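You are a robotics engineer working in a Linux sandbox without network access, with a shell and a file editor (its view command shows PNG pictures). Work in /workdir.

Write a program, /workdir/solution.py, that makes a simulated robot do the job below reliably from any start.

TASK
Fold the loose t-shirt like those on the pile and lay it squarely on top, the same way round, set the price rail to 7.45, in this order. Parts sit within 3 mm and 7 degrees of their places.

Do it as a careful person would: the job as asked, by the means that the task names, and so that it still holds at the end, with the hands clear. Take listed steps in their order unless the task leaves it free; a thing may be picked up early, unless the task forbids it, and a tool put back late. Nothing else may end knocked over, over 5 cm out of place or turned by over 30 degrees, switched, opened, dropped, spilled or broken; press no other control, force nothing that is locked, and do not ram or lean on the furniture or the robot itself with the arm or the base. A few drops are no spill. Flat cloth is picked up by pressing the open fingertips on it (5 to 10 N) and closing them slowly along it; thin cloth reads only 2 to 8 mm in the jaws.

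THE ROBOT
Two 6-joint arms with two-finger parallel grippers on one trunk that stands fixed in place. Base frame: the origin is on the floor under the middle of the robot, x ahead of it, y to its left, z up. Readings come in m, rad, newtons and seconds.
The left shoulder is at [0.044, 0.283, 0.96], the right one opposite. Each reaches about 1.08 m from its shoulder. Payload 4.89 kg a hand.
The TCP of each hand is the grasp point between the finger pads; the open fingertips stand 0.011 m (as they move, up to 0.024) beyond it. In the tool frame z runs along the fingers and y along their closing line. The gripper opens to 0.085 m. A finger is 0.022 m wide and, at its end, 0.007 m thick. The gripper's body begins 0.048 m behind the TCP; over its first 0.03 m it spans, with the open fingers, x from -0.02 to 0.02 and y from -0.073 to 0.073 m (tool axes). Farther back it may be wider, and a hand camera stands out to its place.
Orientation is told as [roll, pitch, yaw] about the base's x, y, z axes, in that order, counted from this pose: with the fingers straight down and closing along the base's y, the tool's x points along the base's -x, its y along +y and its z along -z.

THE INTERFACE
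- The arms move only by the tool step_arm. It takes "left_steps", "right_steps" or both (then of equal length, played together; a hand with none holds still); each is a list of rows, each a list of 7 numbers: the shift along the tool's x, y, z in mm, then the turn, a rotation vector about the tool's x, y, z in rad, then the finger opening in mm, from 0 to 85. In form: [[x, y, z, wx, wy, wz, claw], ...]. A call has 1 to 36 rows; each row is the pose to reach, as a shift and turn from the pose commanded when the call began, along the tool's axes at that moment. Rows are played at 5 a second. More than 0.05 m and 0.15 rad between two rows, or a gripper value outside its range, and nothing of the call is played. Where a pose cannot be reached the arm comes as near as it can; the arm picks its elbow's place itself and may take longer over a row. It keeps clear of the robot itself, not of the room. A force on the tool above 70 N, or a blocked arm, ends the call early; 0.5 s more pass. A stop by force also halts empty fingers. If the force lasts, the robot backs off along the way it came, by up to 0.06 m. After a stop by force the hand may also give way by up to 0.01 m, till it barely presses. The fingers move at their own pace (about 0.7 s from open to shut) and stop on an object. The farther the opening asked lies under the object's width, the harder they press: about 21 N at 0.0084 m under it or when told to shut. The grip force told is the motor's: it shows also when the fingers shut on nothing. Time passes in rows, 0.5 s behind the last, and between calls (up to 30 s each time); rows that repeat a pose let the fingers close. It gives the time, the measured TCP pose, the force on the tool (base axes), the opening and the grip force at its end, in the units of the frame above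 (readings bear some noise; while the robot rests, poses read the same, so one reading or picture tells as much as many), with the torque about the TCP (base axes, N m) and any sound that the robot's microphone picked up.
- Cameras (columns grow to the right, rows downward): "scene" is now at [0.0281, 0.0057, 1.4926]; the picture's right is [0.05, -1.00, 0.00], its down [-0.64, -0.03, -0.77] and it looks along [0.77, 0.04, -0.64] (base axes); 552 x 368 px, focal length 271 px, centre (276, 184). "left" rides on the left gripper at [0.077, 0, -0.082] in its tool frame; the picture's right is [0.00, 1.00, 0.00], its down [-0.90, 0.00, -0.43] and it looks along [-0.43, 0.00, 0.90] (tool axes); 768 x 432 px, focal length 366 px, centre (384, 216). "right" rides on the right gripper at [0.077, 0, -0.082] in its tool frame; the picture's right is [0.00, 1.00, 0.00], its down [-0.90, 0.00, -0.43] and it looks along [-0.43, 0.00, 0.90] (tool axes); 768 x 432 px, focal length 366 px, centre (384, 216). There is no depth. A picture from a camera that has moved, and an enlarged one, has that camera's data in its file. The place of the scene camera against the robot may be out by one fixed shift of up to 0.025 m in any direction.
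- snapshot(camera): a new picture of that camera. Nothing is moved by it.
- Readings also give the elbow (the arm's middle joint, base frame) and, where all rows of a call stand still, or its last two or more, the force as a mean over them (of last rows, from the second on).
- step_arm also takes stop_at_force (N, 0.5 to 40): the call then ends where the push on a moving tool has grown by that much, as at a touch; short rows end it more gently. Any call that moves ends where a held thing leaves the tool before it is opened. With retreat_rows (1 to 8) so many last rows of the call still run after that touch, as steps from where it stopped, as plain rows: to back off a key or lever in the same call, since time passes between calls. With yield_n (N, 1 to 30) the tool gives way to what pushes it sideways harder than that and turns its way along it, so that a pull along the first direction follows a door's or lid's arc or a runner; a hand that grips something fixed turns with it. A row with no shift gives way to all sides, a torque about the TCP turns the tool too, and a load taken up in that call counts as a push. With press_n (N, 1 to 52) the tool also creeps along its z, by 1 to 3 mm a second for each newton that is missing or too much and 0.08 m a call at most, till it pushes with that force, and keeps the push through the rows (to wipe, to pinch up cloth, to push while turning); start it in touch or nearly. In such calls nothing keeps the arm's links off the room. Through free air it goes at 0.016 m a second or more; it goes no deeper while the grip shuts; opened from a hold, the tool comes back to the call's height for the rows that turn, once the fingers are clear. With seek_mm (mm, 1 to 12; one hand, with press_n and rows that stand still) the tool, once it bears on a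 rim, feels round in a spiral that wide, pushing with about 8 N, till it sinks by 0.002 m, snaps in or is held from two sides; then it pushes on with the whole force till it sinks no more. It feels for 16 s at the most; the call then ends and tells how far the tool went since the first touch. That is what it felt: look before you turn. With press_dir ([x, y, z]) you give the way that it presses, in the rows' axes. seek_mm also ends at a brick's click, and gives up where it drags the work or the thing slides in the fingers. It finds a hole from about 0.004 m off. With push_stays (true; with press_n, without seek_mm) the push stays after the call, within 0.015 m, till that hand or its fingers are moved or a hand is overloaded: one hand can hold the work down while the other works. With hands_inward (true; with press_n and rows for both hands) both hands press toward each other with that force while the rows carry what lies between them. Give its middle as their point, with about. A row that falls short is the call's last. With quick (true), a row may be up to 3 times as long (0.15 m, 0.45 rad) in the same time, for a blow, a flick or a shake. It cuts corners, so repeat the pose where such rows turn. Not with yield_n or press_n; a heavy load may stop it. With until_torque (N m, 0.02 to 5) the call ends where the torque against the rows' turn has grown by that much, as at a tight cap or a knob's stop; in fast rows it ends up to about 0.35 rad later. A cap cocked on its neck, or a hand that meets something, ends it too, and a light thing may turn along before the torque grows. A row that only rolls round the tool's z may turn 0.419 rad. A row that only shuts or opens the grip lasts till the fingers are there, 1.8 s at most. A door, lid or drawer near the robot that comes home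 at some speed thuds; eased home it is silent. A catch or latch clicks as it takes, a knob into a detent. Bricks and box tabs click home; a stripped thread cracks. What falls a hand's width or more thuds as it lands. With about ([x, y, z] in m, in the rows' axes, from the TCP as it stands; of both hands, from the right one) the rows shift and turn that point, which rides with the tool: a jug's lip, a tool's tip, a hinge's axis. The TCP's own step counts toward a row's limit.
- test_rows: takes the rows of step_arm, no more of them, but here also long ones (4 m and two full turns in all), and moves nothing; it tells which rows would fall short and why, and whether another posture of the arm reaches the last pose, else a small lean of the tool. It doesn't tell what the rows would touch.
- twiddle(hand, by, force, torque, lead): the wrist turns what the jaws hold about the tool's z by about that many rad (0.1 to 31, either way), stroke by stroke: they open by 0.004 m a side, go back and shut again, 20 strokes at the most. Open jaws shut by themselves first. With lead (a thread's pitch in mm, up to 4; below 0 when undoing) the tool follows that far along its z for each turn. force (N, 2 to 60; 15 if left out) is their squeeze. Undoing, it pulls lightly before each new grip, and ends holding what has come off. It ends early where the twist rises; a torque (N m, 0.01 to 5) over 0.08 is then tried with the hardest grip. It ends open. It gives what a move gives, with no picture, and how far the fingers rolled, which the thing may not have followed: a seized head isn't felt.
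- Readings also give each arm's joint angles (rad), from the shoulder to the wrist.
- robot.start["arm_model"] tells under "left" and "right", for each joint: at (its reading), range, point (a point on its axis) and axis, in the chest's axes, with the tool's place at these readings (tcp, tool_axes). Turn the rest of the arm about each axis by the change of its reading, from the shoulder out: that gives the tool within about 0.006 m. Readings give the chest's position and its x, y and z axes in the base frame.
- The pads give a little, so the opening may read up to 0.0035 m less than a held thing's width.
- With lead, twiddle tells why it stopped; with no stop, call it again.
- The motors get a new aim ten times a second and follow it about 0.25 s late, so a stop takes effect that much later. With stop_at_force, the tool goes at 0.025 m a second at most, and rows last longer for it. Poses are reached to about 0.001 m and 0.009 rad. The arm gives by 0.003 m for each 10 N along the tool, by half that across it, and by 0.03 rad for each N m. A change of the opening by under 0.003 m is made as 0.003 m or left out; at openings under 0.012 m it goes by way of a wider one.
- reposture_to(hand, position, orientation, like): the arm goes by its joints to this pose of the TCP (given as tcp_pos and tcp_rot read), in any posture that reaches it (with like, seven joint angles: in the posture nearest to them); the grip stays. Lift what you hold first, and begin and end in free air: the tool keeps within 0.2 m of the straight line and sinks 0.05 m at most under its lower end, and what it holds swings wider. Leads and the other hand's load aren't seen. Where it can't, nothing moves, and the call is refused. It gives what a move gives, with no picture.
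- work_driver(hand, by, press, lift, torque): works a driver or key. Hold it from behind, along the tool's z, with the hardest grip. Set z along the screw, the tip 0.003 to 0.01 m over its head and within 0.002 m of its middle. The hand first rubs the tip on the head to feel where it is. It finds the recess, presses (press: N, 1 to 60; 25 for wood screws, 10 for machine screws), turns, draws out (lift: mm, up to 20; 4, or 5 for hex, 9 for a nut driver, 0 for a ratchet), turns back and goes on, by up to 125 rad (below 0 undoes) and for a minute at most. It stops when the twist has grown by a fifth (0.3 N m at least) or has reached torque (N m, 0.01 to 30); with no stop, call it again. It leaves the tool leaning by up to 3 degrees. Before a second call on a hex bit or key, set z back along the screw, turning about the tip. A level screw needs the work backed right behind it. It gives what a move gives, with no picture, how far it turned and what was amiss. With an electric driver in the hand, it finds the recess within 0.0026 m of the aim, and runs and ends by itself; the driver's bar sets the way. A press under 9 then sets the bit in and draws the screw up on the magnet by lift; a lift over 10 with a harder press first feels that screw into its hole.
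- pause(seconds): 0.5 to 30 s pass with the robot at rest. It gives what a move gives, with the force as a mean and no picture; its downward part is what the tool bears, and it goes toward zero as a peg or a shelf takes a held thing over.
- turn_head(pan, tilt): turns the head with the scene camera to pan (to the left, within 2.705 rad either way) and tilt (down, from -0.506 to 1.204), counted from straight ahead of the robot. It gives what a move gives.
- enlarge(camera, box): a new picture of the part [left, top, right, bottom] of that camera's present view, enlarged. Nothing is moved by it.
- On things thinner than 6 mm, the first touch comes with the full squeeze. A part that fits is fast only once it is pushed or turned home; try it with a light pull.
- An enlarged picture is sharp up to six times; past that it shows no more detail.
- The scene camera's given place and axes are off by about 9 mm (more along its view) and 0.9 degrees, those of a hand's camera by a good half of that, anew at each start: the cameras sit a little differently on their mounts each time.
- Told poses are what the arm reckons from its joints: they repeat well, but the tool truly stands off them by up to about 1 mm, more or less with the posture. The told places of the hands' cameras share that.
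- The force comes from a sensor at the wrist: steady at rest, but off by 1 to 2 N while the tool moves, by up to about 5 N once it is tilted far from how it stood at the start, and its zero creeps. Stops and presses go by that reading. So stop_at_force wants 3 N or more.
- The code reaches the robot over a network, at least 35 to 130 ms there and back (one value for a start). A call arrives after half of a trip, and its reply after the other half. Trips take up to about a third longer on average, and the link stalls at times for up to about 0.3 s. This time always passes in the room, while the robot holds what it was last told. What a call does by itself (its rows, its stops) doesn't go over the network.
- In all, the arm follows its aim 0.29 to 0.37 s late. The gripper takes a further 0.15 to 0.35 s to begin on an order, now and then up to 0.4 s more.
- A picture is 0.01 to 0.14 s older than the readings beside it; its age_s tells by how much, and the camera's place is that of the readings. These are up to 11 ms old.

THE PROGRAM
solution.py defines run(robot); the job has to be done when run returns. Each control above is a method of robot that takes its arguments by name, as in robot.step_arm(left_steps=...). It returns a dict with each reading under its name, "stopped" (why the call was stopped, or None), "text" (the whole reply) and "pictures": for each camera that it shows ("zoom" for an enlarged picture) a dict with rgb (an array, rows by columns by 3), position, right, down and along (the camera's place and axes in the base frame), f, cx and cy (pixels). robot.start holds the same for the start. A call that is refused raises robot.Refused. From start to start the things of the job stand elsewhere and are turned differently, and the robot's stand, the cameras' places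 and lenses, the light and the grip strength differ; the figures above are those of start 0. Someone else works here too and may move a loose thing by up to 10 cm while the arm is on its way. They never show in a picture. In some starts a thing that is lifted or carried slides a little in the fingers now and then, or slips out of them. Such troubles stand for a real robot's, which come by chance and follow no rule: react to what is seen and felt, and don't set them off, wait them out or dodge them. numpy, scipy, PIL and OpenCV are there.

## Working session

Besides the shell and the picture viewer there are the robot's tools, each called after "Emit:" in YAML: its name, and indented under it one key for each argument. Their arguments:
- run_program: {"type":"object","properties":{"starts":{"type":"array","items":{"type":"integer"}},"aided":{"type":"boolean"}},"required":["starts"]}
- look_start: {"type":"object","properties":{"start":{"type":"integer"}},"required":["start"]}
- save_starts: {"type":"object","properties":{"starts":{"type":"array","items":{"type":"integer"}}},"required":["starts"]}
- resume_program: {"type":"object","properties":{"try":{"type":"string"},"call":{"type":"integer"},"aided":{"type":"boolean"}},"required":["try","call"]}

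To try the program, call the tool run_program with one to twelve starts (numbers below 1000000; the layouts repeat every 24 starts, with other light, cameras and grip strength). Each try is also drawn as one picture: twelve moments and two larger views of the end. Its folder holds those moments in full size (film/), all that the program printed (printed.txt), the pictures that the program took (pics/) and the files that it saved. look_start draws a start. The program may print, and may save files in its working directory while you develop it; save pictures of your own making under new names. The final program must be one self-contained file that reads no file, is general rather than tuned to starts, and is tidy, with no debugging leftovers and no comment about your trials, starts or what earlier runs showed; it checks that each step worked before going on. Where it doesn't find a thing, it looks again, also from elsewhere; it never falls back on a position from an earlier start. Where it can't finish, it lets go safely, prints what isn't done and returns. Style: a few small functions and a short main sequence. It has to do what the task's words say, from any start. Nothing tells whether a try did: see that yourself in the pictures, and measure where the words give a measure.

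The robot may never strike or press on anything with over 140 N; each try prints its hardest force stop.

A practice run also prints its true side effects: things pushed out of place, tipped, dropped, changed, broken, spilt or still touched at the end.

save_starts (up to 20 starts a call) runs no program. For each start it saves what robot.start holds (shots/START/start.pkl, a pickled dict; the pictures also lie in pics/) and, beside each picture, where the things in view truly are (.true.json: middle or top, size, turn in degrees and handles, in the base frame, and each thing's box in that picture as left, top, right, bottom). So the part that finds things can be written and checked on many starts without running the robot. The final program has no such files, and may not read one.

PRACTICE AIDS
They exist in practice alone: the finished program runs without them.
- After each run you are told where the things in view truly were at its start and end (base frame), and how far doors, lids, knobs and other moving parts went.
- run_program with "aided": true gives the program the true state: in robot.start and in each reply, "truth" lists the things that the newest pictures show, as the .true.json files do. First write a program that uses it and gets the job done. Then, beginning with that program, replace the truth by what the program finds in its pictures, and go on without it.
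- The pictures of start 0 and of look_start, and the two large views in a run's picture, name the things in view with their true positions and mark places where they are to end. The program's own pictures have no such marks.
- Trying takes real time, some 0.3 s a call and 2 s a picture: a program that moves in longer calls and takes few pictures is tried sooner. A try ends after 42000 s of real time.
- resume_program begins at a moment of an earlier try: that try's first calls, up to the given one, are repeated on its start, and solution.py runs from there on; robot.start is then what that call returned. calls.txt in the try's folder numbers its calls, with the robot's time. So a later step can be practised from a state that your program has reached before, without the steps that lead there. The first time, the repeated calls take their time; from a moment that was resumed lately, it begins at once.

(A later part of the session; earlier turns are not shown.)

```bash
cd /workdir; cat src/a_motion.py src/b_vision.py
```

```text
"""Fold the loose t-shirt, lay it on the pile and set the price rail to 7.45.

Points are in the robot's base frame, except that heights count from the table top.
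"""
from collections import namedtuple

import cv2
import numpy as np
from numpy import radians
from scipy import ndimage
from scipy.optimize import least_squares
from scipy.spatial.transform import Rotation


class Failed(Exception):
    """A step could not be done."""


# ---------------------------------------------------------------- geometry

UP = np.array([0.0, 0.0, 1.0])
SIDES = {'left': 1, 'right': -1}
ARM_BASE = {'left': np.array([0.06, 0.42]), 'right': np.array([0.06, -0.42])}
PARKED = {'left': np.array([0.57, 0.68, 0.26]), 'right': np.array([0.57, -0.58, 0.26])}
SHOULDER_HEIGHT = 0.96
ROUGH_TABLE_HEIGHT = 0.74  # the cameras are calibrated to it; the arms measure the true height by touch
FINGERS_DOWN = np.diag([-1.0, 1.0, -1.0])
FINGERTIP = 0.0235  # how far the shut fingertips stand beyond the TCP


def about(axis, angle):
    return Rotation.from_euler(axis, angle).as_matrix()


def wrapped(angle, period=2 * np.pi):
    return (angle + period / 2) % period - period / 2


def bearing(vector):
    return np.arctan2(vector[1], vector[0])


def aim(heading=0.0, pitch=0.0, roll=0.0, spin=0.0):
    """Tool axes: fingers down and spun, then tipped leftward by roll and forward by pitch."""
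    return about('z', heading) @ about('y', -pitch) @ about('x', roll) @ about('z', spin) @ FINGERS_DOWN


class Place:
    """A level frame on the table: u runs ahead along its angle, v to the left."""

    def __init__(self, xy, angle):
        self.xy, self.angle = np.array(xy[:2], float), angle
        self.u, self.v = about('z', angle).T[:2]

    def __call__(self, u=0.0, v=0.0, height=0.0):
        return np.array([*self.xy, height]) + u * self.u + v * self.v

    def points(self, local):
        return local @ np.array([self.u, self.v, UP]) + self()

    def toward(self, other, share):
        return Place(self.xy + share * (other.xy - self.xy), self.angle + share * (other.angle - self.angle))

    def near(self, other, distance, degrees):
        return np.linalg.norm(self.xy - other.xy) < distance and abs(self.angle - other.angle) < radians(degrees)


def placed(point, at, angle):
    """The place, turned by angle, whose own point (u, v) lies at the given spot."""
    return Place(np.array(at) - Place((0, 0), angle)(*point)[:2], angle)


class Pose(namedtuple('Pose', 'tip axes opening')):
    """A hand: where its fingertips are when shut, its tool axes and its opening in mm."""

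    def moved(self, by):
        return self._replace(tip=self.tip + by)

    def opened(self, opening):
        return self._replace(opening=opening)

    @property
    def tcp(self):
        return self.tip - FINGERTIP * self.axes[:, 2]


def touching(point, axes, opening=0):
    """The pose in which the lowest edge of the fingertips is at the point."""
    edge = 0.010 * np.clip(-3 * axes[2, 0], -1, 1)
    drawn_back = 0.0125 * (opening / 85) ** 2
    return Pose(point + axes @ [-edge, 0, drawn_back], axes, opening)


# ---------------------------------------------------------------- moving the arms

def tilt_and_yaw(hand, pose):
    """The tool's tilt and its yaw, the latter within the range of the last joint."""
    fingers = pose.axes[:, 2]
    tilt = np.cross(-UP, fingers)
    tilt *= np.arccos(np.clip(-fingers[2], -1, 1)) / (np.linalg.norm(tilt) + 1e-12)
    level = Rotation.from_rotvec(-tilt).as_matrix() @ pose.axes @ FINGERS_DOWN
    outward = bearing(pose.tip[:2] - ARM_BASE[hand])
    return np.array([*tilt[:2], outward + wrapped(bearing(level[:, 0]) - outward)])


def blend(hand, a, b, share):
    x, y, yaw = (1 - share) * tilt_and_yaw(hand, a) + share * tilt_and_yaw(hand, b)
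    axes = Rotation.from_rotvec([x, y, 0]).as_matrix() @ aim(yaw)
    return Pose(a.tip + share * (b.tip - a.tip), axes, a.opening + share * (b.opening - a.opening))


class Arms:
    """Plays poses on the two arms and keeps track of where they are."""

    def __init__(self, robot):
        self.robot, self.table, self.reply = robot, ROUGH_TABLE_HEIGHT, robot.start
        self.pose = {hand: self.measured(hand, min(85, self.width(hand))) for hand in SIDES}

    def width(self, hand):
        return 1000 * self.reply[hand + '_width']

    def measured(self, hand, opening=0):
        axes = Rotation.from_euler('xyz', self.reply[hand + '_tcp_rot']).as_matrix() @ FINGERS_DOWN
        return Pose(self.reply[hand + '_tcp_pos'] + FINGERTIP * axes[:, 2] - self.table * UP, axes, opening)

    def reaches(self, hand, pose):
        """Whether the pose leaves the elbow a little bent."""
        fingers = pose.axes[:, 2]
        wrist = pose.tcp - 0.242 * fingers - [*ARM_BASE[hand], SHOULDER_HEIGHT - self.table]
        out = np.linalg.norm(wrist[:2])
        plane = bearing(wrist) + SIDES[hand] * np.arcsin(0.134 / out)
        link = np.array([-fingers[2], fingers[:2] @ [np.cos(plane), np.sin(plane)]])
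        return np.linalg.norm([np.sqrt(out ** 2 - 0.134 ** 2), wrist[2]] - 0.1 * link / np.linalg.norm(link)) < 0.798

    def least_pitch(self, hand, poses_at, most=38):
        """The smallest pitch at which all the poses that go with it are within reach."""
        return next((pitch for pitch in radians(np.arange(most + 1))
                     if all(self.reaches(hand, pose) for pose in poses_at(pitch))), radians(most))

    def go(self, stops, step=0.045, **options):
        """Takes the hands through the stops (each a dict of poses by hand); tells whether they arrived."""
        now = {hand: self.pose[hand] for stop in stops for hand in stop}
        rows = []
        for stop in stops:
            goal = {**now, **stop}
            count = 1 + int(max(max(np.linalg.norm(goal[h].tcp - now[h].tcp) / step,
                                    np.linalg.norm(tilt_and_yaw(h, goal[h]) - tilt_and_yaw(h, now[h])) / 0.14) for h in now))
            rows += [{h: blend(h, now[h], goal[h], i / count) for h in now} for i in range(1, count + 1)]
            now = goal
        return all(self.play(rows[i:i + 36], **options) for i in range(0, len(rows), 36))

    def move(self, hand, *poses, **options):
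        return self.go([{hand: pose} for pose in poses], **options)

    def play(self, rows, **options):
        steps = {}
        for hand in rows[0]:
            start = self.pose[hand]
            steps[hand + '_steps'] = [[*(1000 * start.axes.T @ (row[hand].tcp - start.tcp)).tolist(),
                                       *Rotation.from_matrix(start.axes.T @ row[hand].axes).as_rotvec().tolist(),
                                       float(row[hand].opening)] for row in rows]
        self.reply = self.robot.step_arm(**steps, **options)
        arrived = not self.reply['stopped']
        for hand, goal in rows[-1].items():
            actual = self.measured(hand, goal.opening)
            miss = np.linalg.norm(actual.tip - goal.tip)
            arrived = arrived and miss < (0.04 if 'press_n' in options else 0.015)
            self.pose[hand] = goal if arrived and 'press_n' not in options else actual
        return arrived

    def lift(self, height=0.12, hands=SIDES):
        """Raises those of the hands that are lower than the height."""
        for _ in range(3):
            low = {h: self.pose[h].moved((height - self.pose[h].tip[2]) * UP) for h in hands
                   if self.pose[h].tip[2] < height - 0.01}
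            if not low or self.go([low]):
                return

    def let_go(self, hands=SIDES):
        self.play([{h: self.pose[h].opened(min(85, max(30, self.width(h) + 12))) for h in hands}] * 3)
        self.lift(hands=hands)

    def park(self):
        """Takes both hands out of the scene camera's view of the table."""
        for _ in range(3):
            self.lift()
            away = {h: Pose(tip, aim(), self.pose[h].opening) for h, tip in PARKED.items()
                    if np.linalg.norm(self.pose[h].tip - tip) > 0.02}
            if not away or self.go([away]):
                return


def carried(pose, start, now):
    """The pose that goes along with a thing as it moves from start to now."""
    turn = about('z', now.angle - start.angle)
    return Pose(now() + turn @ (pose.tip - start()), turn @ pose.axes, pose.opening)


def shifted(poses, by):
    return {hand: pose.moved(by) for hand, pose in poses.items()}


def opened(poses, opening):
    return {hand: pose.opened(opening) for hand, pose in poses.items()}


# ---------------------------------------------------------------- pictures

# Colours as (log R/G, log B/G, log brightness), counted from the table's colour; each lit and in shade.
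COLOURS = {'table': [(0, 0, 0), (0, 0, -0.5)], 'yellow': [(0.36, -0.87, 0.07), (0.45, -1.1, -0.5)],
           'wood': [(0.44, -0.48, 0), (0.6, -0.6, -0.7)], 'green': [(-0.25, -0.5, -0.06), (-0.4, -0.55, -0.7)],
           'red': [(0.96, -0.26, -0.06), (1.2, -0.2, -0.7)], 'blue': [(-0.16, 0.3, 0.04), (-0.3, 0.4, -0.6)],
           'purple': [(0.5, 0.33, 0.08), (0.55, 0.4, -0.6)], 'black': [(0.21, -0.12, -0.45), (0.2, -0.1, -1.2)],
           'white': [(0.2, -0.13, 0.4), (0.2, -0.13, 0.1)]}
CELL = 0.002
RASTER = np.stack(np.meshgrid(np.arange(0.5, 1.4, CELL), np.arange(-0.7, 0.85, CELL), 0, indexing='ij'), -1)[:, :, 0]
DIRECTIONS = np.array([[np.cos(a), np.sin(a)] for a in radians(np.arange(0, 360, 7.5))])


class View:
    """A picture with the corrected place of its camera."""

    def __init__(self, picture, camera, error):
        self.picture, self.camera = picture, camera
        self.middle, self.focal = np.array([picture['cx'], picture['cy']]), picture['f']
        self.correct(error)
        light = np.log(cv2.GaussianBlur(picture['rgb'], (0, 0), 0.7).astype(np.float32) + 4)
        red, green, blue = np.moveaxis(light, -1, 0)
        self.shade = light.mean(-1)
        colour = np.stack([red - green, blue - green, self.shade], -1)
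        bluish = colour[(blue - red > 0.14) & (blue - red < 0.5) & (self.shade > 4.2)]
        weight = np.array([1, 1, 0.3])
        kinds = np.concatenate(list(COLOURS.values())) * weight
        colour = (colour - np.median(bluish[::5], 0)) * weight
        likeness = colour @ kinds.T - (kinds ** 2).sum(1) / 2
        self.likeness = dict(zip(COLOURS, np.moveaxis(np.maximum(likeness[..., ::2], likeness[..., 1::2]), -1, 0)))
        self.best = likeness.max(-1)

    def correct(self, error):
        axes = np.column_stack([self.picture[k] for k in ('right', 'down', 'along')])
        self.place = self.picture['position'] + axes @ error[:3] - ROUGH_TABLE_HEIGHT * UP
        self.axes = axes @ Rotation.from_rotvec(error[3:]).as_matrix()

    def pixels(self, points):
        ray = (points - self.place) @ self.axes
        return self.middle + self.focal * ray[..., :2] / np.maximum(ray[..., 2:], 0.01)

    def points(self, pixels, height=0.0):
        ray = np.column_stack([(pixels - self.middle) / self.focal, np.ones(len(pixels))]) @ self.axes.T
        return self.place + ray * (height - self.place[2]) / ray[:, 2:]

    def sample(self, image, points):
        at = (self.pixels(points) - 0.5).astype(np.float32)
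        return cv2.remap(image.astype(np.float32), at[..., 0], at[..., 1], cv2.INTER_LINEAR)

    def mask(self, colour):
        """Where the colour shows, up to the middle of its blurred edge against the table."""
        core = ndimage.binary_opening(self.likeness[colour] == self.best)
        return core | ndimage.binary_dilation(core, iterations=3, mask=self.likeness[colour] > self.likeness['table'])

    def painted(self, colour):
        """Where the colour shows, together with white signs printed on it."""
        mask = self.mask(colour)
        signs = self.mask('white') & ndimage.binary_dilation(mask, iterations=6)
        return ndimage.binary_closing(mask | signs, iterations=2)

    def covered_by(self, points):
        hull = cv2.convexHull(np.clip(self.pixels(points), -2e4, 2e4).astype(np.int32))
        return cv2.fillConvexPoly(np.zeros(self.shade.shape, np.uint8), hull, 1) > 0


def blobs(mask, neck=2, least=60):
    """The pixels of each patch of the mask; patches that touch by a thin neck are told apart."""
    cores, count = ndimage.label(ndimage.binary_erosion(mask, iterations=neck))
    if not count:
        return []
    distance, nearest = ndimage.distance_transform_edt(cores == 0, return_indices=True)
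    owner = cores[tuple(nearest)] * (mask & (distance < 2.5 * neck))
    sizes = np.bincount(owner.ravel())
    return [np.argwhere(owner == k)[:, ::-1] + 0.5 for k in 1 + np.argsort(-sizes[1:])[:8] if sizes[k] >= least]


def prism(outline, low, high):
    return np.array([(u, v, h) for u, v in outline for h in (low, high)])


def block(length, width, low, high):
    return prism([(a * length / 2, b * width / 2) for a in (-1, 1) for b in (-1, 1)], low, high)


def size_ratio(view, pixels, shape):
    """How large the patch is against the shape, were that to stand in its place."""
    there = view.points(pixels.mean(0, keepdims=True), shape[:, 2].mean())[0]
    return np.sqrt(np.prod(np.ptp(pixels, axis=0)) / np.prod(np.ptp(view.pixels(Place(there, 0).points(shape)), axis=0)))


def fit(view, pixels, shape, angles):
    """Places a shape, turned near one of the angles, so that its outline hugs the pixels; gives misfit (m) and place."""
    extent = (pixels @ DIRECTIONS.T).max(0)
    middle = view.points(pixels.mean(0, keepdims=True), shape[:, 2].mean())[0]
    size = np.linalg.norm(middle - view.place) / view.focal

    def gaps(x):
        gap = (view.pixels(Place(x[:2], x[2]).points(shape)) @ DIRECTIONS.T).max(0) - extent
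        return gap - np.clip(gap.mean(), -1.5, 1.0)

    fits = [least_squares(gaps, [*placed(shape.mean(0)[:2], middle[:2], a).xy, a], loss='soft_l1', x_scale=[1, 1, 20],
                          bounds=([-9, -9, a - 0.8], [9, 9, a + 0.8])) for a in angles]
    best = min(fits, key=lambda f: f.cost)
    return size * np.abs(best.fun).mean(), Place(best.x[:2], best.x[2])


# ---------------------------------------------------------------- calibrating the cameras

def bare_table(view):
    return view.sample(view.mask('table'), RASTER) > 0.5


def mottling(view):
    """The fine pattern of the bare table top from above, and where it is seen."""
    bare = cv2.erode(bare_table(view).astype(np.float32), np.ones((7, 7)))
    shade = view.sample(view.shade, RASTER) * bare
    fine, coarse = (cv2.GaussianBlur(shade, (0, 0), s) / (cv2.GaussianBlur(bare, (0, 0), s) + 1e-6) for s in (1, 5))
    return np.clip(fine - coarse, -0.02, 0.02) * bare, bare


def same_spots(first, second, reach, size=48):
    """Pairs of points at which two rasters of mottling show the same patch of table."""
    both, pairs = first[1] * second[1] > 0, []
    for i in range(reach, both.shape[0] - size - reach, size // 2):
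        for j in range(reach, both.shape[1] - size - reach, size // 2):
            patch = np.s_[i:i + size, j:j + size]
            if both[patch].mean() < 0.6:
                continue
            around = second[0][i - reach:i + size + reach, j - reach:j + size + reach]
            score = cv2.matchTemplate(around, first[0][patch], cv2.TM_CCOEFF_NORMED)
            p, q = np.unravel_index(score.argmax(), score.shape)
            if score[p, q] > 0.5 and 0 < p < 2 * reach and 0 < q < 2 * reach:
                peak = [(a - c) / (2 * (a - 2 * b + c)) for a, b, c in (score[p - 1:p + 2, q], score[p, q - 1:q + 2])]
                here = RASTER[patch][both[patch]].mean(0)
                pairs.append([here, here + CELL * np.array([p + peak[0] - reach, q + peak[1] - reach, 0])])
    return np.array(pairs).reshape(-1, 2, 3)


def calibrate(views):
    """The errors of the camera mounts that make all views agree on the table top, if they can be told."""
    spread = np.repeat([0.005, 0.009, 0.02, 0.016], 3)
    x = np.zeros(12)

    def disagreement(x):
        for view in views:
            view.correct(x[:6] if view.camera == 'right' else x[6:])
        return np.concatenate([x / spread] + [1000 * (a.points(p) - b.points(q))[:, :2].ravel() for a, p, b, q in links])

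    for reach in (36, 4):
        rasters, links = [mottling(view) for view in views], []
        for i, a in enumerate(views):
            for j, b in enumerate(views[:i]):
                pairs = same_spots(rasters[i], rasters[j], reach)
                links.append((a, a.pixels(pairs[:, 0]), b, b.pixels(pairs[:, 1])))
        for loss in ('soft_l1', 'cauchy'):
            x = least_squares(disagreement, x, loss=loss, x_scale=spread).x
        disagreement(x)
    if min(sum(len(p) for a, p, b, _ in links if (a.camera == b.camera) == same) for same in (True, False)) < 30:
        return {}
    return {'right': x[:6], 'scene': x[6:]}


def table_edges(views):
    """The x of the table's near edge and the y of its right edge, from views taken over the table."""
    top = ndimage.binary_opening(sum(bare_table(view) for view in views) > 0, iterations=2)
    parts = ndimage.label(top)[0]
    top = parts == 1 + np.bincount(parts.ravel())[1:].argmax()
    near = RASTER[top.argmax(0)[top.any(0)], 0, 0]
    right = RASTER[0, top.argmax(1)[top.any(1)], 1]
    return [np.median(edge[edge < np.percentile(edge, 15) + 0.008]) - CELL / 2 for edge in (near, right)]
```

```bash
cd /workdir; cat src/c_cell.py src/z_main.py
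```

```text
# ---------------------------------------------------------------- the work place

Sighting = namedtuple('Sighting', 'misfit place kind')
SHIRT_SIDE, RAIL_SIDE = (0.83, 0.25), (0.8, -0.23)
LOOKOUTS = [Pose(np.array([0.66, 0.08, 0.39]), aim(radians(20), radians(12)), 85),
            Pose(np.array([0.62, -0.25, 0.32]), aim(), 85),
            Pose(np.array([0.74, -0.28, 0.30]), aim(radians(90)), 85),
            Pose(np.array([0.74, -0.12, 0.30]), aim(radians(-90)), 85)]


class Cell:
    """The robot at its table: the arms, the calibrated cameras and what is known of the table."""

    def __init__(self, robot):
        self.robot, self.arms = robot, Arms(robot)
        self.errors = dict.fromkeys(('left', 'right', 'scene'), np.zeros(6))
        robot.turn_head(pan=0.0, tilt=0.7)
        self.overview = self.snapshot('scene')
        views = []
        for lower in (0.0, 0.06):
            views += [self.overlook(SHIRT_SIDE), self.overlook(RAIL_SIDE)]
            views += [self.look_from(pose.moved(-lower * UP)) for pose in LOOKOUTS]
            self.errors.update(calibrate(views))
            if self.errors['right'].any():
                break
        else:
            raise Failed('the cameras could not be calibrated')
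        self.near_edge, self.right_edge = table_edges(views[-2:])
        self.top = np.array([[x, y, 0] for x in (self.near_edge, 1.25) for y in (self.right_edge, 0.8)])
        self.feel_table()

    def snapshot(self, camera):
        return View(self.robot.snapshot(camera=camera)['pictures'][camera], camera, self.errors[camera])

    def zoom(self, xy, span=0.8):
        half = span * self.overview.focal * np.array([1 / 2, 1 / 3])
        middle = np.clip(self.overview.pixels(np.array([*xy[:2], 0])), half, 2 * self.overview.middle - half)
        box = np.concatenate([middle - half, middle + half]).astype(int).tolist()
        return View(self.robot.enlarge(camera='scene', box=box)['pictures']['zoom'], 'scene', self.errors['scene'])

    def overlook(self, xy, span=0.8):
        """An enlarged scene picture with the hands out of the way."""
        self.arms.park()
        self.last_seen = self.zoom(xy, span), xy, span
        return self.last_seen[0]

    def cloth_has_moved(self):
        """Whether cloth now lies where the last overlook showed bare table."""
        before, xy, span = self.last_seen
        bare = ndimage.binary_erosion(before.mask('table'), iterations=4)
        return np.sum(bare & self.zoom(xy, span).mask('yellow')) > 300

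    def look_from(self, pose):
        self.arms.move('right', pose, pose)
        return self.snapshot('right')

    def survey(self):
        """Views of the right half of the table, each taken only when the ones before were not enough."""
        yield self.overlook(RAIL_SIDE)
        for pose in LOOKOUTS[::-1]:
            yield self.look_from(pose)

    def free_spot(self, allowed, near, room):
        """The allowed spot of bare table that has room around it and is nearest to a point."""
        bare = bare_table(self.overlook(RAIL_SIDE))
        x, y = RASTER[..., 0], RASTER[..., 1]
        clear = CELL * ndimage.distance_transform_edt(bare | (x < self.near_edge + 0.005))
        margin = np.minimum(x - self.near_edge, y - self.right_edge)
        allowed = allowed & (margin > 0.04) & (x < 0.88)
        cost = np.hypot(x - near[0], y - near[1]) + 30 * np.maximum(room - clear, 0) + 2 * np.maximum(0.08 - margin, 0)
        return RASTER[allowed][cost[allowed].argmin()]

    def feel_table(self):
        arms = self.arms
        spot = self.free_spot(RASTER[..., 1] < 0.05, near=RAIL_SIDE, room=0.06)
        arms.move('right', Pose(spot + 0.12 * UP, aim(), 0), Pose(spot + 0.025 * UP, aim(), 0))
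        arms.move('right', Pose(spot - 0.025 * UP, aim(), 0), step=0.002, stop_at_force=3)
        if not arms.reply['stopped']:
            raise Failed('the table top was not felt')
        arms.table += arms.pose['right'].tip[2] + 0.0003 * arms.reply['right_contact_force'][2]
        arms.pose = {hand: arms.measured(hand, pose.opening) for hand, pose in arms.pose.items()}
        arms.lift()

    def sightings(self, view, colour, shapes, angles, worst):
        """All fair matches of the shapes, given by kind, to the patches of the colour on the table."""
        mask = view.painted(colour) & view.covered_by(np.vstack([self.top, self.top + 0.055 * UP]))
        matches = [Sighting(*fit(view, pixels, shape, angles), kind) for pixels in blobs(mask, 2) + blobs(mask, 5)
                   for kind, shape in shapes.items() if 0.6 < size_ratio(view, pixels, shape) < 1.7]
        return [match for match in matches if match.misfit < worst]

    def find(self, views, colour, shape, angles, good):
        """The place of a thing by the first view that shows it well, else by the best of them, or None."""
        seen = []
        for view in views:
            seen += self.sightings(view, colour, {colour: shape}, angles, 2 * good)
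            if any(match.misfit < good for match in seen):
                break
        return min(seen, key=lambda match: match.misfit).place if seen else None


# ---------------------------------------------------------------- the job

def attempt(cell, what, step, *arguments):
    """Runs a step; where it can't be finished, lets go and says so."""
    try:
        step(cell, *arguments)
    except (Failed, cell.robot.Refused) as reason:
        cell.arms.let_go()
        print(f'Not done: {what} ({reason}).')


def run(robot):
    try:
        cell = Cell(robot)
        pockets = plan_pockets(cell)
    except (Failed, robot.Refused) as reason:
        print(f'Not done: the shirt and the price ({reason}).')
        return
    attempt(cell, 'folding the shirt onto the pile', stack_shirt)
    attempt(cell, 'setting the price', set_price, pockets)
    cell.arms.park()
```

```bash
cd /workdir; cat src/d_shirt.py
```

```text
# ---------------------------------------------------------------- handling cloth

def vee(frame, u, height, pitch=0, opening=0, apart=0.031):
    """Both hands at u, leaning outward, their jaws closing along u; they are close enough to hold the side flaps' edges."""
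    return {hand: Pose(frame(u, side * apart, height), aim(frame.angle, radians(pitch), radians(-30 * side), -np.pi / 2), opening)
            for hand, side in SIDES.items()}


def approach(cell, poses):
    """Brings the hands to just above the poses; tells whether they are there and the cloth still lies as seen."""
    cell.arms.lift()
    cell.arms.go([shifted(poses, 0.09 * UP)])
    return cell.arms.go([shifted(poses, 0.008 * UP)]) and not cell.cloth_has_moved()


def slide(cell, hand, point, heading, path):
    """Presses the open fingertips on a thing and draws it over the table along a path of places."""
    arms = cell.arms

    def poses_at(pitch):
        return [carried(touching(point, aim(heading, pitch), 85), path[0], place) for place in path]

    there = approach(cell, {hand: poses_at(arms.least_pitch(hand, poses_at))[0]})
    if there:
        places = [path[0]] * 4
        for a, b in zip(path, path[1:]):
            count = 1 + int(max(np.linalg.norm(b.xy - a.xy) / 0.015, abs(b.angle - a.angle) / 0.135))
            places += [a.toward(b, i / count) for i in range(1, count + 1)]
        arms.play([{hand: carried(arms.pose[hand], path[0], place)} for place in (places + path[-1:])[:36]], press_n=10)
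    arms.lift()
    return there


def pinch(cell, poses, inward):
    """Presses the open fingertips on the cloth and shuts them along it, the inner finger standing still."""
    arms = cell.arms
    if not approach(cell, poses):
        return False
    arms.play([{h: arms.pose[h].moved(inward[h] * share * pose.opening / 2000).opened((1 - share) * pose.opening)
                for h, pose in poses.items()} for share in (0, 0, 0, 1 / 3, 2 / 3, 1, 1, 1)], press_n=7)
    return holds_cloth(arms)


def holds_cloth(arms):
    return all(arms.width(hand) > 1.5 for hand in SIDES)


def release(arms, outward, wipe, onward=()):
    """Opens the jaws and wipes outward to lay the edge flat; hands that go onward as they rise shed clinging cloth."""
    path = [(out, 0) for out in (0, *(0.015 + np.linspace(0, wipe, 4)))] + [(0.015 + wipe, up) for up in (0.02, 0.05, 0.08)]
    arms.play([{h: arms.pose[h].moved((out + up * (h in onward)) * outward[h] + up * UP).opened(30) for h in SIDES}
               for out, up in path])


# ---------------------------------------------------------------- folding the shirt

# Half outlines of the shirt, with u from the hem to the collar and v from its middle line.
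SPREAD = [(0, 0.1665), (0.249, 0.204), (0.340, 0.259), (0.408, 0.138), (0.45, 0.052)]
FOLDED = [(-0.003, 0.088), (0.44, 0.09), (0.447, 0.055)]
CUFF_GRIP, CUFF_SLANT, HEM_GRIP = (0.318, 0.234), radians(31), (0.011, 0.1565)
PACKET_LENGTH, OVERHANG = 0.235, 0.032


def outline(left, right, thickness):
    return prism(left + [(u, -v) for u, v in right], 0.001, thickness)


STAGES = {'open': outline(SPREAD, SPREAD, 0.003), 'half': outline(SPREAD, FOLDED, 0.004),
          'strip': outline(FOLDED, FOLDED, 0.006), 'packet': block(PACKET_LENGTH, 0.185, 0.002, 0.014)}


def see_shirt(cell):
    """A view of the shirt, which is the leftmost yellow patch, and its pixels."""
    for xy, span in ((SHIRT_SIDE, 0.8), (SHIRT_SIDE, 1.4)):
        view = cell.overlook(xy, span)
        patches = blobs(view.mask('yellow'), round(8 / span), 1300 / span ** 2)
        if patches:
            return view, max(patches, key=lambda pixels: view.points(pixels).mean(0)[1])
    raise Failed('the shirt was not found')


def find_shirt(cell, stages, angle):
    """The shirt's place and at which of the stages of folding it is."""
    view, pixels = see_shirt(cell)
    shirt = min((Sighting(*fit(view, pixels, STAGES[stage], angle + radians([-15, 15])), stage)
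                 for stage in stages), key=lambda s: s.misfit)
    if shirt.misfit > 0.014:
        raise Failed('the shirt does not lie in a shape that can be folded')
    return shirt


def crowding(shirt):
    """How far left the shirt's middle line passes the robot; the arms get in each other's way if too far."""
    return shirt(-0.32)[1]


def draw_rightward(cell, shirt, grip_v, limit, least_angle=-np.pi):
    """Pulls the shirt by its right side, swinging it about a point near the collar, until there is room to fold."""
    swing = max((crowding(shirt) - limit) / 0.87, least_angle - shirt.angle)
    pivot, angle = max((crowding(shirt) - limit) / swing - 0.32, 0.36), shirt.angle + swing
    goal = Place((cell.near_edge + 0.025 + 0.1665 * abs(np.sin(angle)), limit + 0.32 * np.sin(angle)), angle)
    slide(cell, 'left', shirt(0.24 - 0.025 / (pivot - 0.23), grip_v, 0.004), shirt.angle - np.pi / 2, [shirt, goal])


def fold_side(cell, shirt, side):
    """Takes the cuff and the hem corner of one side and folds them over the back."""
    arms = cell.arms
    slant = side * CUFF_SLANT
    cuff, hem = shirt(CUFF_GRIP[0], side * CUFF_GRIP[1]), shirt(HEM_GRIP[0], side * HEM_GRIP[1])
    first = arms.least_pitch('left', lambda pitch: [touching(cuff, aim(shirt.angle + slant, pitch))])
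    last = arms.least_pitch('left', lambda pitch: [touching(shirt(0.33, -side * 0.05), aim(shirt.angle - slant, pitch))])
    hem_axes = aim(shirt.angle, radians(20))
    if not pinch(cell, {'left': touching(cuff, aim(shirt.angle + slant, first), 46), 'right': touching(hem, hem_axes, 46)},
                 {'left': -side * Place((0, 0), shirt.angle + slant).v, 'right': -side * shirt.v}):
        return arms.let_go()

    def over(u, v, line, share, extra):
        turn, flap = np.pi * share, v - line
        return shirt(u, side * (line + flap * np.cos(turn)), 0.85 * flap * np.sin(turn) + 0.002 + (0.010 + extra) * share)

    arms.go([{'left': touching(over(0.330, 0.214, 0.107, share, 0.003 * (side > 0)),
                               aim(shirt.angle + slant * np.cos(np.pi * share), first + (last - first) * share)),
              'right': touching(over(0.011, 0.1335, 0.088, share, 0), hem_axes)} for share in np.arange(1, 17) / 16])
    release(arms, {'left': -side * Place((0, 0), shirt.angle - slant).v, 'right': -side * shirt.v}, 0.015,
            SIDES if side > 0 else ['left'])


def take_hem(cell, shirt):
    """Scoops up the hem that hangs over the table's edge and shuts the jaws on its faces."""
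    edge = Place((cell.near_edge, shirt.xy[1] + np.tan(shirt.angle) * (cell.near_edge - shirt.xy[0])), 0)

    def lower_finger_at(u, height, opening, pitch=70):
        poses = vee(edge, u, height, pitch, opening)
        across = np.cos(radians(pitch)) * edge.u + np.sin(radians(pitch)) * UP
        return {h: p.moved(across * opening / 2000 + 0.0125 * (opening / 85) ** 2 * p.axes[:, 2]) for h, p in poses.items()}

    cell.arms.go([lower_finger_at(-0.08, 0.1, 75, 30), lower_finger_at(-0.055, -0.042, 75)])
    cell.arms.go([lower_finger_at(-0.009, -0.042, 75), lower_finger_at(-0.009, -0.002, 70)], step=0.012)
    cell.arms.play([lower_finger_at(-0.009, 0, opening) for opening in (55, 40, 25, 10, 0, 0, 0)])
    return edge if holds_cloth(cell.arms) else None


def fold_hem(cell, shirt):
    """Draws the strip back by its hem and lays the hem on the shoulders."""
    arms = cell.arms
    edge = take_hem(cell, shirt)
    if not edge:
        return arms.let_go()
    crease = Place(edge() + 0.04 * shirt.u, shirt.angle - radians(1))
    further = 2 * (shirt.xy[0] - edge.xy[0] + OVERHANG) - 0.015
    lean = max(arms.least_pitch(hand, lambda pitch: [vee(crease, 0.215 + further, 0.05, np.degrees(pitch))[hand]], 25)
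               for hand in SIDES)
    arc = [vee(Place(crease(-0.19 * np.cos(turn) + further * share), 2 * crease.angle * share), 0,
               (0.19 - 0.025 * share) * np.sin(turn) + 0.018 * share, max(np.degrees(lean), 25 - 82 * share))
           for share, turn in zip(np.linspace(0, 1, 19), np.linspace(radians(45), np.pi, 19))]
    arms.go([vee(edge, -0.012, 0.03, 65), arc[0]], step=0.015)
    arms.go(arc[1:])
    release(arms, dict.fromkeys(SIDES, crease.u), 0.02)


def work_line(cell):
    """The y along which both hands reach the packet's far end: further right, the further off the table is."""
    return 0.16 - 0.9 * (cell.near_edge - 0.6)


def fold_next(cell, shirt, pile_edge, last_try):
    """Slides the shirt to where its next fold can be made or, if it is there, makes that fold."""
    stage, shirt = shirt.kind, shirt.place
    over_edge = Place((cell.near_edge - OVERHANG + 0.006, work_line(cell)), -0.05 * shirt.angle)
    if stage == 'open' and crowding(shirt) > 0.24 and not last_try:
        sleeve_clears_pile = (pile_edge + 0.02 + 0.259 - 0.205) / 0.66
        draw_rightward(cell, shirt, -0.13, 0.205, sleeve_clears_pile)
    elif stage == 'half' and crowding(shirt) > 0.065 and not last_try:
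        draw_rightward(cell, shirt, -0.06, 0.025)
    elif stage != 'strip':
        fold_side(cell, shirt, -1 if stage == 'open' else 1)
    elif last_try or (-0.017 < shirt.xy[0] + OVERHANG - cell.near_edge < 0.009 and abs(shirt.angle) < radians(7)):
        fold_hem(cell, shirt)
    else:
        slide(cell, 'left', shirt(0.2, 0, 0.006), shirt.angle, [shirt, over_edge])


def fold_shirt(cell, pile_edge):
    """Folds both sides in and the hem up, looking after each move; gives the place of the packet."""
    shirt = find_shirt(cell, ['open'], 0)
    for stage, folded in zip(STAGES, list(STAGES)[1:]):
        for move in range(7):
            fold_next(cell, shirt, pile_edge, last_try=move > 3)
            shirt = find_shirt(cell, [stage, folded], shirt.place.angle)
            if shirt.kind == folded:
                break
        else:
            raise Failed('the shirt could not be picked up to fold it')
    return shirt.place


def crease_grips(crease):
    return {hand: touching(pose.tip, pose.axes, 56) for hand, pose in vee(crease, -0.008, 0, apart=0.043).items()}


def turn_packet(cell, packet):
    """Turns the folded shirt on the table until its crease points away from the robot, within reach of both hands."""
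    goal = Place((cell.near_edge + 0.13, work_line(cell) + 0.03), radians(165))
    for _ in range(4):
        grips = crease_grips(Place(packet(0.005 - PACKET_LENGTH / 2), packet.angle - np.pi))
        if packet.angle > radians(150) and all(cell.arms.reaches(h, p.moved(0.09 * UP)) for h, p in grips.items()):
            return packet
        turn = 1.04 * (goal.angle - packet.angle)
        turned = slide(cell, 'left', packet(0, 0, 0.015), radians(-10) - turn / 2,
                       [packet, Place(goal.xy, packet.angle + turn)])
        packet = find_shirt(cell, ['packet'], goal.angle if turned else packet.angle).place
    raise Failed('the folded shirt could not be turned round')


def find_crease(cell, packet):
    """The middle of the packet's crease, with u pointing out of the packet."""
    view, pixels = see_shirt(cell)
    rough = Place(packet.xy, packet.angle - np.pi)
    u, v = ((view.points(pixels, 0.010) - rough()) @ np.array([rough.u, rough.v]).T).T
    middle = np.mean(np.percentile(v[u > u.max() - 0.05], [0.5, 99.5]))
    left, right = (u[abs(v - middle - side * 0.06) < 0.012].max() for side in (1, -1))
    return Place(rough((left + right) / 2, middle), rough.angle + np.arctan2(right - left, 0.12))
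```

```bash
cd /workdir; cat src/e_pile.py src/f_tiles.py
```

```text
# ---------------------------------------------------------------- the pile

PILE_HEIGHT = 0.042
PILE = np.array([(u, side * v, height - below) for side in (1, -1) for below in (0, 0.021) for u, v, height in
                 [(0.110, 0.050, 0.027), (0.088, 0.088, 0.032), (-0.012, 0.093, 0.034), (-0.105, 0.084, 0.027), (-0.116, 0.062, 0.027)]])
FULL_PILE = np.vstack([PILE, PILE + 0.03 * UP])


def find_pile(cell, shape=PILE, good=0.006):
    pile = cell.find(cell.survey(), 'yellow', shape, radians([-25, 25]), good)
    if not pile:
        raise Failed('the pile was not found')
    return pile


def laying_path(pile):
    """The hands' way from where the hanging collar meets the pile's far edge to where the crease lies down."""
    return [vee(pile, u, PILE_HEIGHT + height, pitch)
            for u, height, pitch in [(0.10, 0.235, 68), (0.097, 0.195, 65), (-0.1, 0.014, 45)]]


def can_lay(arms, pile, spare=0.0):
    beyond = Place(pile(spare), pile.angle)
    return all(arms.reaches(hand, pose) for poses in laying_path(beyond) for hand, pose in poses.items())


def draw_pile(cell, pile):
    """Draws the pile by the least amount that lets both hands lay the shirt on it; tells whether it was touched."""
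    easy = Place((min(pile.xy[0], 0.945), -0.05), np.clip(pile.angle, radians(4), radians(13)))
    places = (pile.toward(easy, share) for share in np.linspace(0, 1, 21))
    goal = next((place for place in places if can_lay(cell.arms, place, 0.012)), easy)
    return slide(cell, 'right', pile(-0.01, 0, PILE_HEIGHT - 0.004), 0.3, [pile, goal])


def lay_on_pile(cell, packet, pile):
    """Lifts the packet by its crease and lays it face up on the pile, or back if that has moved; tells which."""
    arms, crease = cell.arms, find_crease(cell, packet)
    lifting = [vee(crease, *stop) for stop in [(-0.03, 0.02, 0), (-0.10, 0.17, 10), (-0.14, 0.29, 30)]]
    far, *down = laying_path(pile)
    if pinch(cell, crease_grips(crease), dict.fromkeys(SIDES, -crease.u)):
        arms.go(lifting + [far] * 4, step=0.02)
        seen = cell.find([cell.zoom(pile.xy, 0.6)], 'yellow', PILE, [pile.angle], 0.002) or pile
        if holds_cloth(arms) and seen.near(pile, 0.015, 8):
            arms.go(down + down[-1:], step=0.012)
            arms.go([vee(pile, u, PILE_HEIGHT + height, 45, 30)
                     for u, height in [(-0.1, 0.014), (-0.107, 0.018), (-0.16, 0.04)]], step=0.012)
            arms.lift(0.16)
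            return True
        arms.go(lifting[::-1], step=0.02)
    arms.let_go()
    return False


def push_pile(cell, pile, goal):
    """Pushes the bottom of the pile toward the goal with the side of a fingertip, off centre to turn it."""
    arms, gap = cell.arms, np.linalg.norm(goal.xy - pile.xy)
    way = Place(pile.xy, bearing(goal.xy - pile.xy) if gap > 0.025 else pile.angle - np.pi / 2)
    side, wanted = np.copysign(1, way.angle), np.clip(gap, 0.025, 0.09)
    aside = -0.0064 * np.clip(goal.angle - pile.angle, -0.25, 0.25) / wanted
    line = way.points(np.array([(-back, aside, 0) for back in np.arange(0, 0.2, 0.002)])) - pile()
    back = 0.002 * np.sum((abs(line @ pile.u) < 0.113) & (abs(line @ pile.v) < 0.09)) + 0.011

    def stroke(distance, pitch):
        axes = aim(way.angle - side * np.pi / 2, pitch, side * radians(14), side * np.pi / 2)
        start, end = (Pose(way(u - back, aside, 0.012), axes, 0) for u in (-0.025, distance))
        return [start.moved(0.1 * UP + side * 0.04 * way.v), start, end]

    for distance in (wanted, 0.7 * wanted, 0.4 * wanted):
        for pitch in radians(np.arange(37)):
            poses = stroke(distance * (1 + aside ** 2 / 0.0064), pitch)
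            for hand in SIDES:
                if all(arms.reaches(hand, pose) for pose in poses):
                    if arms.move(hand, *poses[:2]) and not cell.cloth_has_moved():
                        arms.move(hand, poses[2], step=0.008)
                        arms.move(hand, arms.pose[hand].moved(-0.025 * way.u))
                    return arms.lift(0.14)
    raise Failed('the pile is out of reach')


def return_pile(cell, home):
    for _ in range(7):
        pile = find_pile(cell, FULL_PILE, 0.012)
        if pile.near(home, 0.025, 23):
            return
        push_pile(cell, pile, home)
    raise Failed('the pile is not back in its place')


def sticks_out(cell):
    """How far cloth shows beyond the outline of a neat pile of three."""
    pile = find_pile(cell, FULL_PILE, 0.012)
    view = cell.overlook(pile.xy, 0.4)
    stack = blobs(view.painted('yellow'), 5)[0]
    gap = (stack @ DIRECTIONS.T).max(0) - (view.pixels(pile.points(FULL_PILE)) @ DIRECTIONS.T).max(0)
    return gap.max() * np.linalg.norm(pile() - view.place) / view.focal


def stack_shirt(cell):
    pile = find_pile(cell)
    clear_tiles(cell, pile)
    packet, home = fold_shirt(cell, pile.points(PILE)[:, 1].max()), None
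    try:
        for _ in range(7):
            packet, pile = turn_packet(cell, packet), find_pile(cell)
            if not can_lay(cell.arms, pile):
                home = (home or pile) if draw_pile(cell, pile) else home
            elif lay_on_pile(cell, packet, pile):
                break
            packet = find_shirt(cell, ['packet'], packet.angle).place
        else:
            raise Failed('the folded shirt could not be laid on the pile')
    finally:
        if home:
            return_pile(cell, home)
    if sticks_out(cell) > 0.018:
        raise Failed('the shirt does not lie squarely on the pile')


# ---------------------------------------------------------------- the price tiles

PRICE = {'green': 'pound sign', 'red': '7', 'black': 'point', 'blue': '4', 'purple': '5'}
# The ways a tile can rest, each as its size along u, between the jaws and upward.
STANDING, FLAT, ON_EDGE = (0.030, 0.015, 0.052), (0.052, 0.030, 0.015), (0.052, 0.015, 0.030)
TILE_SHAPES = {size: block(*size[:2], 0, size[2]) for size in (STANDING, FLAT, ON_EDGE)}
ASKEW = (0.045, 0.028, 0.04)
TILE_ANGLES = radians([0, 45, 90, 135])
CLEARLY_SEEN, CARRY_HEIGHT, CARRY_STEP, TILE_GRIP = 0.002, 0.11, 0.014, 6


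def find_tile(cell, colour, views, shapes=TILE_SHAPES, worst=0.004):
    """How and where the tile rests, as two views agree; one alone can't tell a standing tile from a lying one."""
    earlier, agreed = [], []
    for view in views:
        now = cell.sightings(view, colour, shapes, TILE_ANGLES, worst)
        agreed += [a._replace(misfit=(a.misfit + b.misfit) / 2 + np.linalg.norm(a.place.xy - b.place.xy) / 5)
                   for a in now for b in earlier if a.kind == b.kind]
        agreed += [a._replace(misfit=a.misfit + 0.005) for a in now if a.kind == STANDING]
        earlier += now
        if any(tile.misfit < CLEARLY_SEEN for tile in agreed):
            break
    return min((tile for tile in agreed if tile.misfit < worst + 0.003), key=lambda tile: tile.misfit, default=None)


def grip_height(size):
    return max(size[2] - 0.019, 0.003)


def over(hand, place, height, opening, spin=0.0):
    """A hand above a tile's place, its jaws closing along v."""
    outward = bearing(place.xy - ARM_BASE[hand])
    return Pose(place(0, 0, height), aim(outward + wrapped(place.angle + spin - outward, np.pi)), opening)


def home_in(cell, colour, tile):
    """The tile as the right hand's camera sees it from right above, or None if it is no longer there."""
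    poses = [over('right', tile.place, CARRY_HEIGHT, 60, spin) for spin in (0, np.pi / 2)]
    place = cell.find(map(cell.look_from, poses), colour, TILE_SHAPES[tile.kind], [tile.place.angle], CLEARLY_SEEN)
    return tile._replace(place=place) if place and np.linalg.norm(place.xy - tile.place.xy) < 0.012 else None


def holds_tile(arms, hand):
    return arms.width(hand) > TILE_GRIP + 4


def take_tile(arms, hand, grip, width):
    """Comes down along the fingers to the grip, or until they touch, shuts them and lifts the tile."""
    grip = grip.opened(min(85, 1000 * width + 15))
    back = -grip.axes[:, 2]
    arms.move(hand, grip.moved((CARRY_HEIGHT - grip.tip[2]) * back), grip.moved(max(0.03, 0.06 - grip.tip[2]) * back))
    arms.move(hand, grip, step=0.005, stop_at_force=5)
    arms.move(hand, *[arms.pose[hand].opened(opening) for opening in (grip.opening - 10, *[TILE_GRIP] * 4)])
    arms.lift(CARRY_HEIGHT, [hand])
    return holds_tile(arms, hand)


def pick_tile(arms, hand, tile):
    return take_tile(arms, hand, over(hand, tile.place, grip_height(tile.kind), 0), tile.kind[1])


def set_down(arms, hand, pose, rim=0.0):
    """Carries the held tile over the pose and lowers it, slowly from the rim on, until it stands on something."""
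    pose = pose.opened(TILE_GRIP)
    arms.lift(CARRY_HEIGHT, [hand])
    for height in (CARRY_HEIGHT - pose.tip[2], rim + 0.016):
        if not (arms.move(hand, pose.moved(height * UP), step=CARRY_STEP) and holds_tile(arms, hand)):
            return
    arms.move(hand, pose.moved(-0.006 * UP), step=0.003, stop_at_force=4)


def put_aside(arms, hand, tile, spot):
    set_down(arms, hand, over(hand, Place(spot, radians(-60)), grip_height(tile.kind), 0))


def move_tile(arms, hand, tile, spot):
    gripped = pick_tile(arms, hand, tile)
    if gripped:
        put_aside(arms, hand, tile, spot)
    return gripped


def clear_tiles(cell, pile):
    """Stands the tiles that are in the way of the shirt or the pile aside."""
    arms = cell.arms

    def aside(x, y):
        return (y < -0.06) & ((x < min(pile.xy[0], 0.95) - 0.18) | (y < pile.xy[1] - 0.16))

    def within_reach(hand):
        return np.linalg.norm(RASTER[..., :2] - ARM_BASE[hand], axis=-1) < 0.87

    def in_the_way(colour, views):
        tile = find_tile(cell, colour, views)
        return tile if tile and not aside(*tile.place.xy) else None

    first_views = list(cell.survey())
    for colour in [colour for colour in PRICE if in_the_way(colour, first_views)]:
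        for _ in range(5):
            tile = in_the_way(colour, cell.survey())
            if not tile:
                break
            if arms.reaches('right', over('right', tile.place, CARRY_HEIGHT, 0)):
                hand, allowed = 'right', aside(RASTER[..., 0] + 0.01, RASTER[..., 1] + 0.01)
            else:
                hand, allowed = 'left', within_reach('left') & (RASTER[..., 1] < 0)
            spot = cell.free_spot(allowed & within_reach('right'), tile.place.xy, 0.045)
            tile = home_in(cell, colour, tile) if hand == 'right' else tile
            if tile:
                move_tile(arms, hand, tile, spot)
            arms.let_go([hand])


def toward_top(cell, colour, tile):
    """The place of a fallen tile with u pointing to its top: figures are printed high on the face, the point low."""
    view = cell.look_from(over('right', tile.place, CARRY_HEIGHT, 60, np.pi / 2))
    along = np.arange(-0.021, 0.0215, 0.001)
    strip = np.array([[(u, v, tile.kind[2] / 2) for u in along] for v in np.arange(-0.011, 0.012, 0.001)])
    printed_ahead = np.sum(view.sample(view.shade, tile.place.points(strip)) @ along) > 0
    return Place(tile.place.xy, tile.place.angle + np.pi * (printed_ahead == (colour == 'black')))


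def stand_up(cell, colour, tile, spot):
    """Takes a fallen tile with the hand leaning over its top and tips it upright at the spot; tells if it was gripped."""
    arms, lying = cell.arms, toward_top(cell, colour, tile)
    grip = touching(lying(0.008, 0, 0.002), aim(lying.angle, radians(-30)), 1000 * tile.kind[1])
    twisted = abs(wrapped(lying.angle - bearing(lying.xy - ARM_BASE['right']))) > radians(150)
    if twisted or not arms.reaches('right', grip.moved(-CARRY_HEIGHT * grip.axes[:, 2])):
        return move_tile(arms, 'right', tile, spot)
    if not take_tile(arms, 'right', grip, tile.kind[1]):
        return False
    set_down(arms, 'right', Pose(spot + (0.026 + (grip.tip - lying()) @ lying.u) * UP, aim(0, radians(60)), 0))
    freed = arms.pose['right'].opened(1000 * tile.kind[1] + 15)
    arms.move('right', freed, freed, freed, freed.moved(-0.04 * freed.axes[:, 2]))
    return True


def fish_out(cell, colour, spot):
    """Grips a tile that lies askew or hemmed in by its outline from above, either way across, and lays it on the spot."""
    arms = cell.arms
    tile = find_tile(cell, colour, cell.survey(), {ASKEW: block(*ASKEW[:2], 0.01, ASKEW[2])}, 0.007)
    for turn in (0, 1) if tile else ():
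        view = cell.look_from(Pose(tile.place() + [0.04, 0, CARRY_HEIGHT + 0.02], aim(), 60))
        outlines = [view.points(pixels, 0.025)[:, :2].astype(np.float32) for pixels in blobs(view.painted(colour), 3, 600)]
        for middle, sides, degrees in map(cv2.minAreaRect, outlines):
            across = (np.argmin(sides) + turn) % 2
            grip = over('right', Place(middle, radians(degrees + 90 * (1 - across))), 0.004, 0)
            if np.linalg.norm(middle - tile.place.xy) < 0.03 and take_tile(arms, 'right', grip, sides[across]):
                return set_down(arms, 'right', over('right', Place(spot, 0), 0.004, 0), 0.04)


# ---------------------------------------------------------------- the price rail

RAIL_HEIGHT, POCKET_FLOOR, POCKET_PITCH = 0.026, 0.013, 0.038
RAIL, SEATED = block(0.2, 0.052, 0, RAIL_HEIGHT), block(0.030, 0.015, RAIL_HEIGHT, POCKET_FLOOR + 0.052)


def see_rail(cell, views):
    """The rail, with u running to the robot's right, or None."""
    return cell.find(views, 'wood', RAIL, [-np.pi / 2], 0.003)


def find_rail(cell):
    rail = see_rail(cell, cell.survey())
    if not rail:
        raise Failed('the price rail was not found')
    return rail


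def plan_pockets(cell):
    """Each tile's u on the rail, so that the price reads from the rail's lettered front."""
    rail = find_rail(cell)
    view = cell.overlook(rail.xy, 0.5)
    face = np.array([[(u, -0.026, h) for u in np.arange(-0.065, 0.065, 0.001)] for h in (0.009, 0.012, 0.015)])
    shade = view.sample(view.shade, rail.points(face))
    faces_robot = np.median(abs(shade - ndimage.gaussian_filter1d(shade, 5))) > 0.025
    return {colour: (pocket - 2) * POCKET_PITCH * (1 if faces_robot else -1) for pocket, colour in enumerate(PRICE)}


def seat_tile(cell, rail, u):
    """Looks at the rail from close by and stands the held tile in the pocket at u; tells whether it went in."""
    arms = cell.arms
    for _ in range(3):
        poses = [Pose(rail(0, 0.035, height), aim(rail.angle + np.pi / 2), TILE_GRIP) for height in (0.13, 0.25)]
        arms.move('right', poses[0], step=CARRY_STEP)
        expected, rail = rail, holds_tile(arms, 'right') and see_rail(cell, map(cell.look_from, poses))
        if not rail:
            return False
        if rail.near(expected, 0.02, 10):
            break
    home = over('right', Place(rail(u), rail.angle), POCKET_FLOOR + grip_height(STANDING), 0)
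    set_down(arms, 'right', home, RAIL_HEIGHT - POCKET_FLOOR)
    for feeling in ({}, {'seek_mm': 4}):
        if 0.006 < arms.pose['right'].tip[2] - home.tip[2] < 0.02 and holds_tile(arms, 'right'):
            arms.play([{'right': arms.pose['right']}] * 5, press_n=5, **feeling)
    return arms.pose['right'].tip[2] - home.tip[2] <= 0.006 and holds_tile(arms, 'right')


def place_tile(cell, colour, u):
    """One go at getting a tile into its pocket; one that can't go straight in is put on the table for the next go."""
    arms, rail = cell.arms, find_rail(cell)
    spot = cell.free_spot(RASTER[..., 0] < cell.near_edge + 0.09, (cell.near_edge + 0.07, 0), 0.08)
    tile = find_tile(cell, colour, cell.survey())
    tile = tile and home_in(cell, colour, tile)
    standing = bool(tile) and tile.kind == STANDING
    gripped = tile and (pick_tile(arms, 'right', tile) if standing else stand_up(cell, colour, tile, spot))
    seated = gripped and standing and seat_tile(cell, rail, u)
    if not gripped:
        fish_out(cell, colour, spot)
    elif standing and not seated and holds_tile(arms, 'right'):
        put_aside(arms, 'right', tile, spot)
    arms.let_go(['right'])
    return seated


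def unseated(cell, pockets):
    """The tiles that are not seen standing in their pockets."""
    rail = find_rail(cell)
    view = cell.overlook(rail.xy, 0.4)
    rail = see_rail(cell, [view]) or rail
    return [colour for colour, u in pockets.items() if not any(
        tile.place.near(Place(rail(u), rail.angle), 0.006, 30)
        for tile in cell.sightings(view, colour, {colour: SEATED}, [rail.angle], 0.004))]


def set_price(cell, pockets):
    missing = list(pockets)
    for _ in range(8):
        missing = [c for c in missing if not place_tile(cell, c, pockets[c])] or unseated(cell, pockets)
        if not missing:
            return
    raise Failed('these tiles are not in their pockets: ' + ', '.join(PRICE[c] for c in missing))
```

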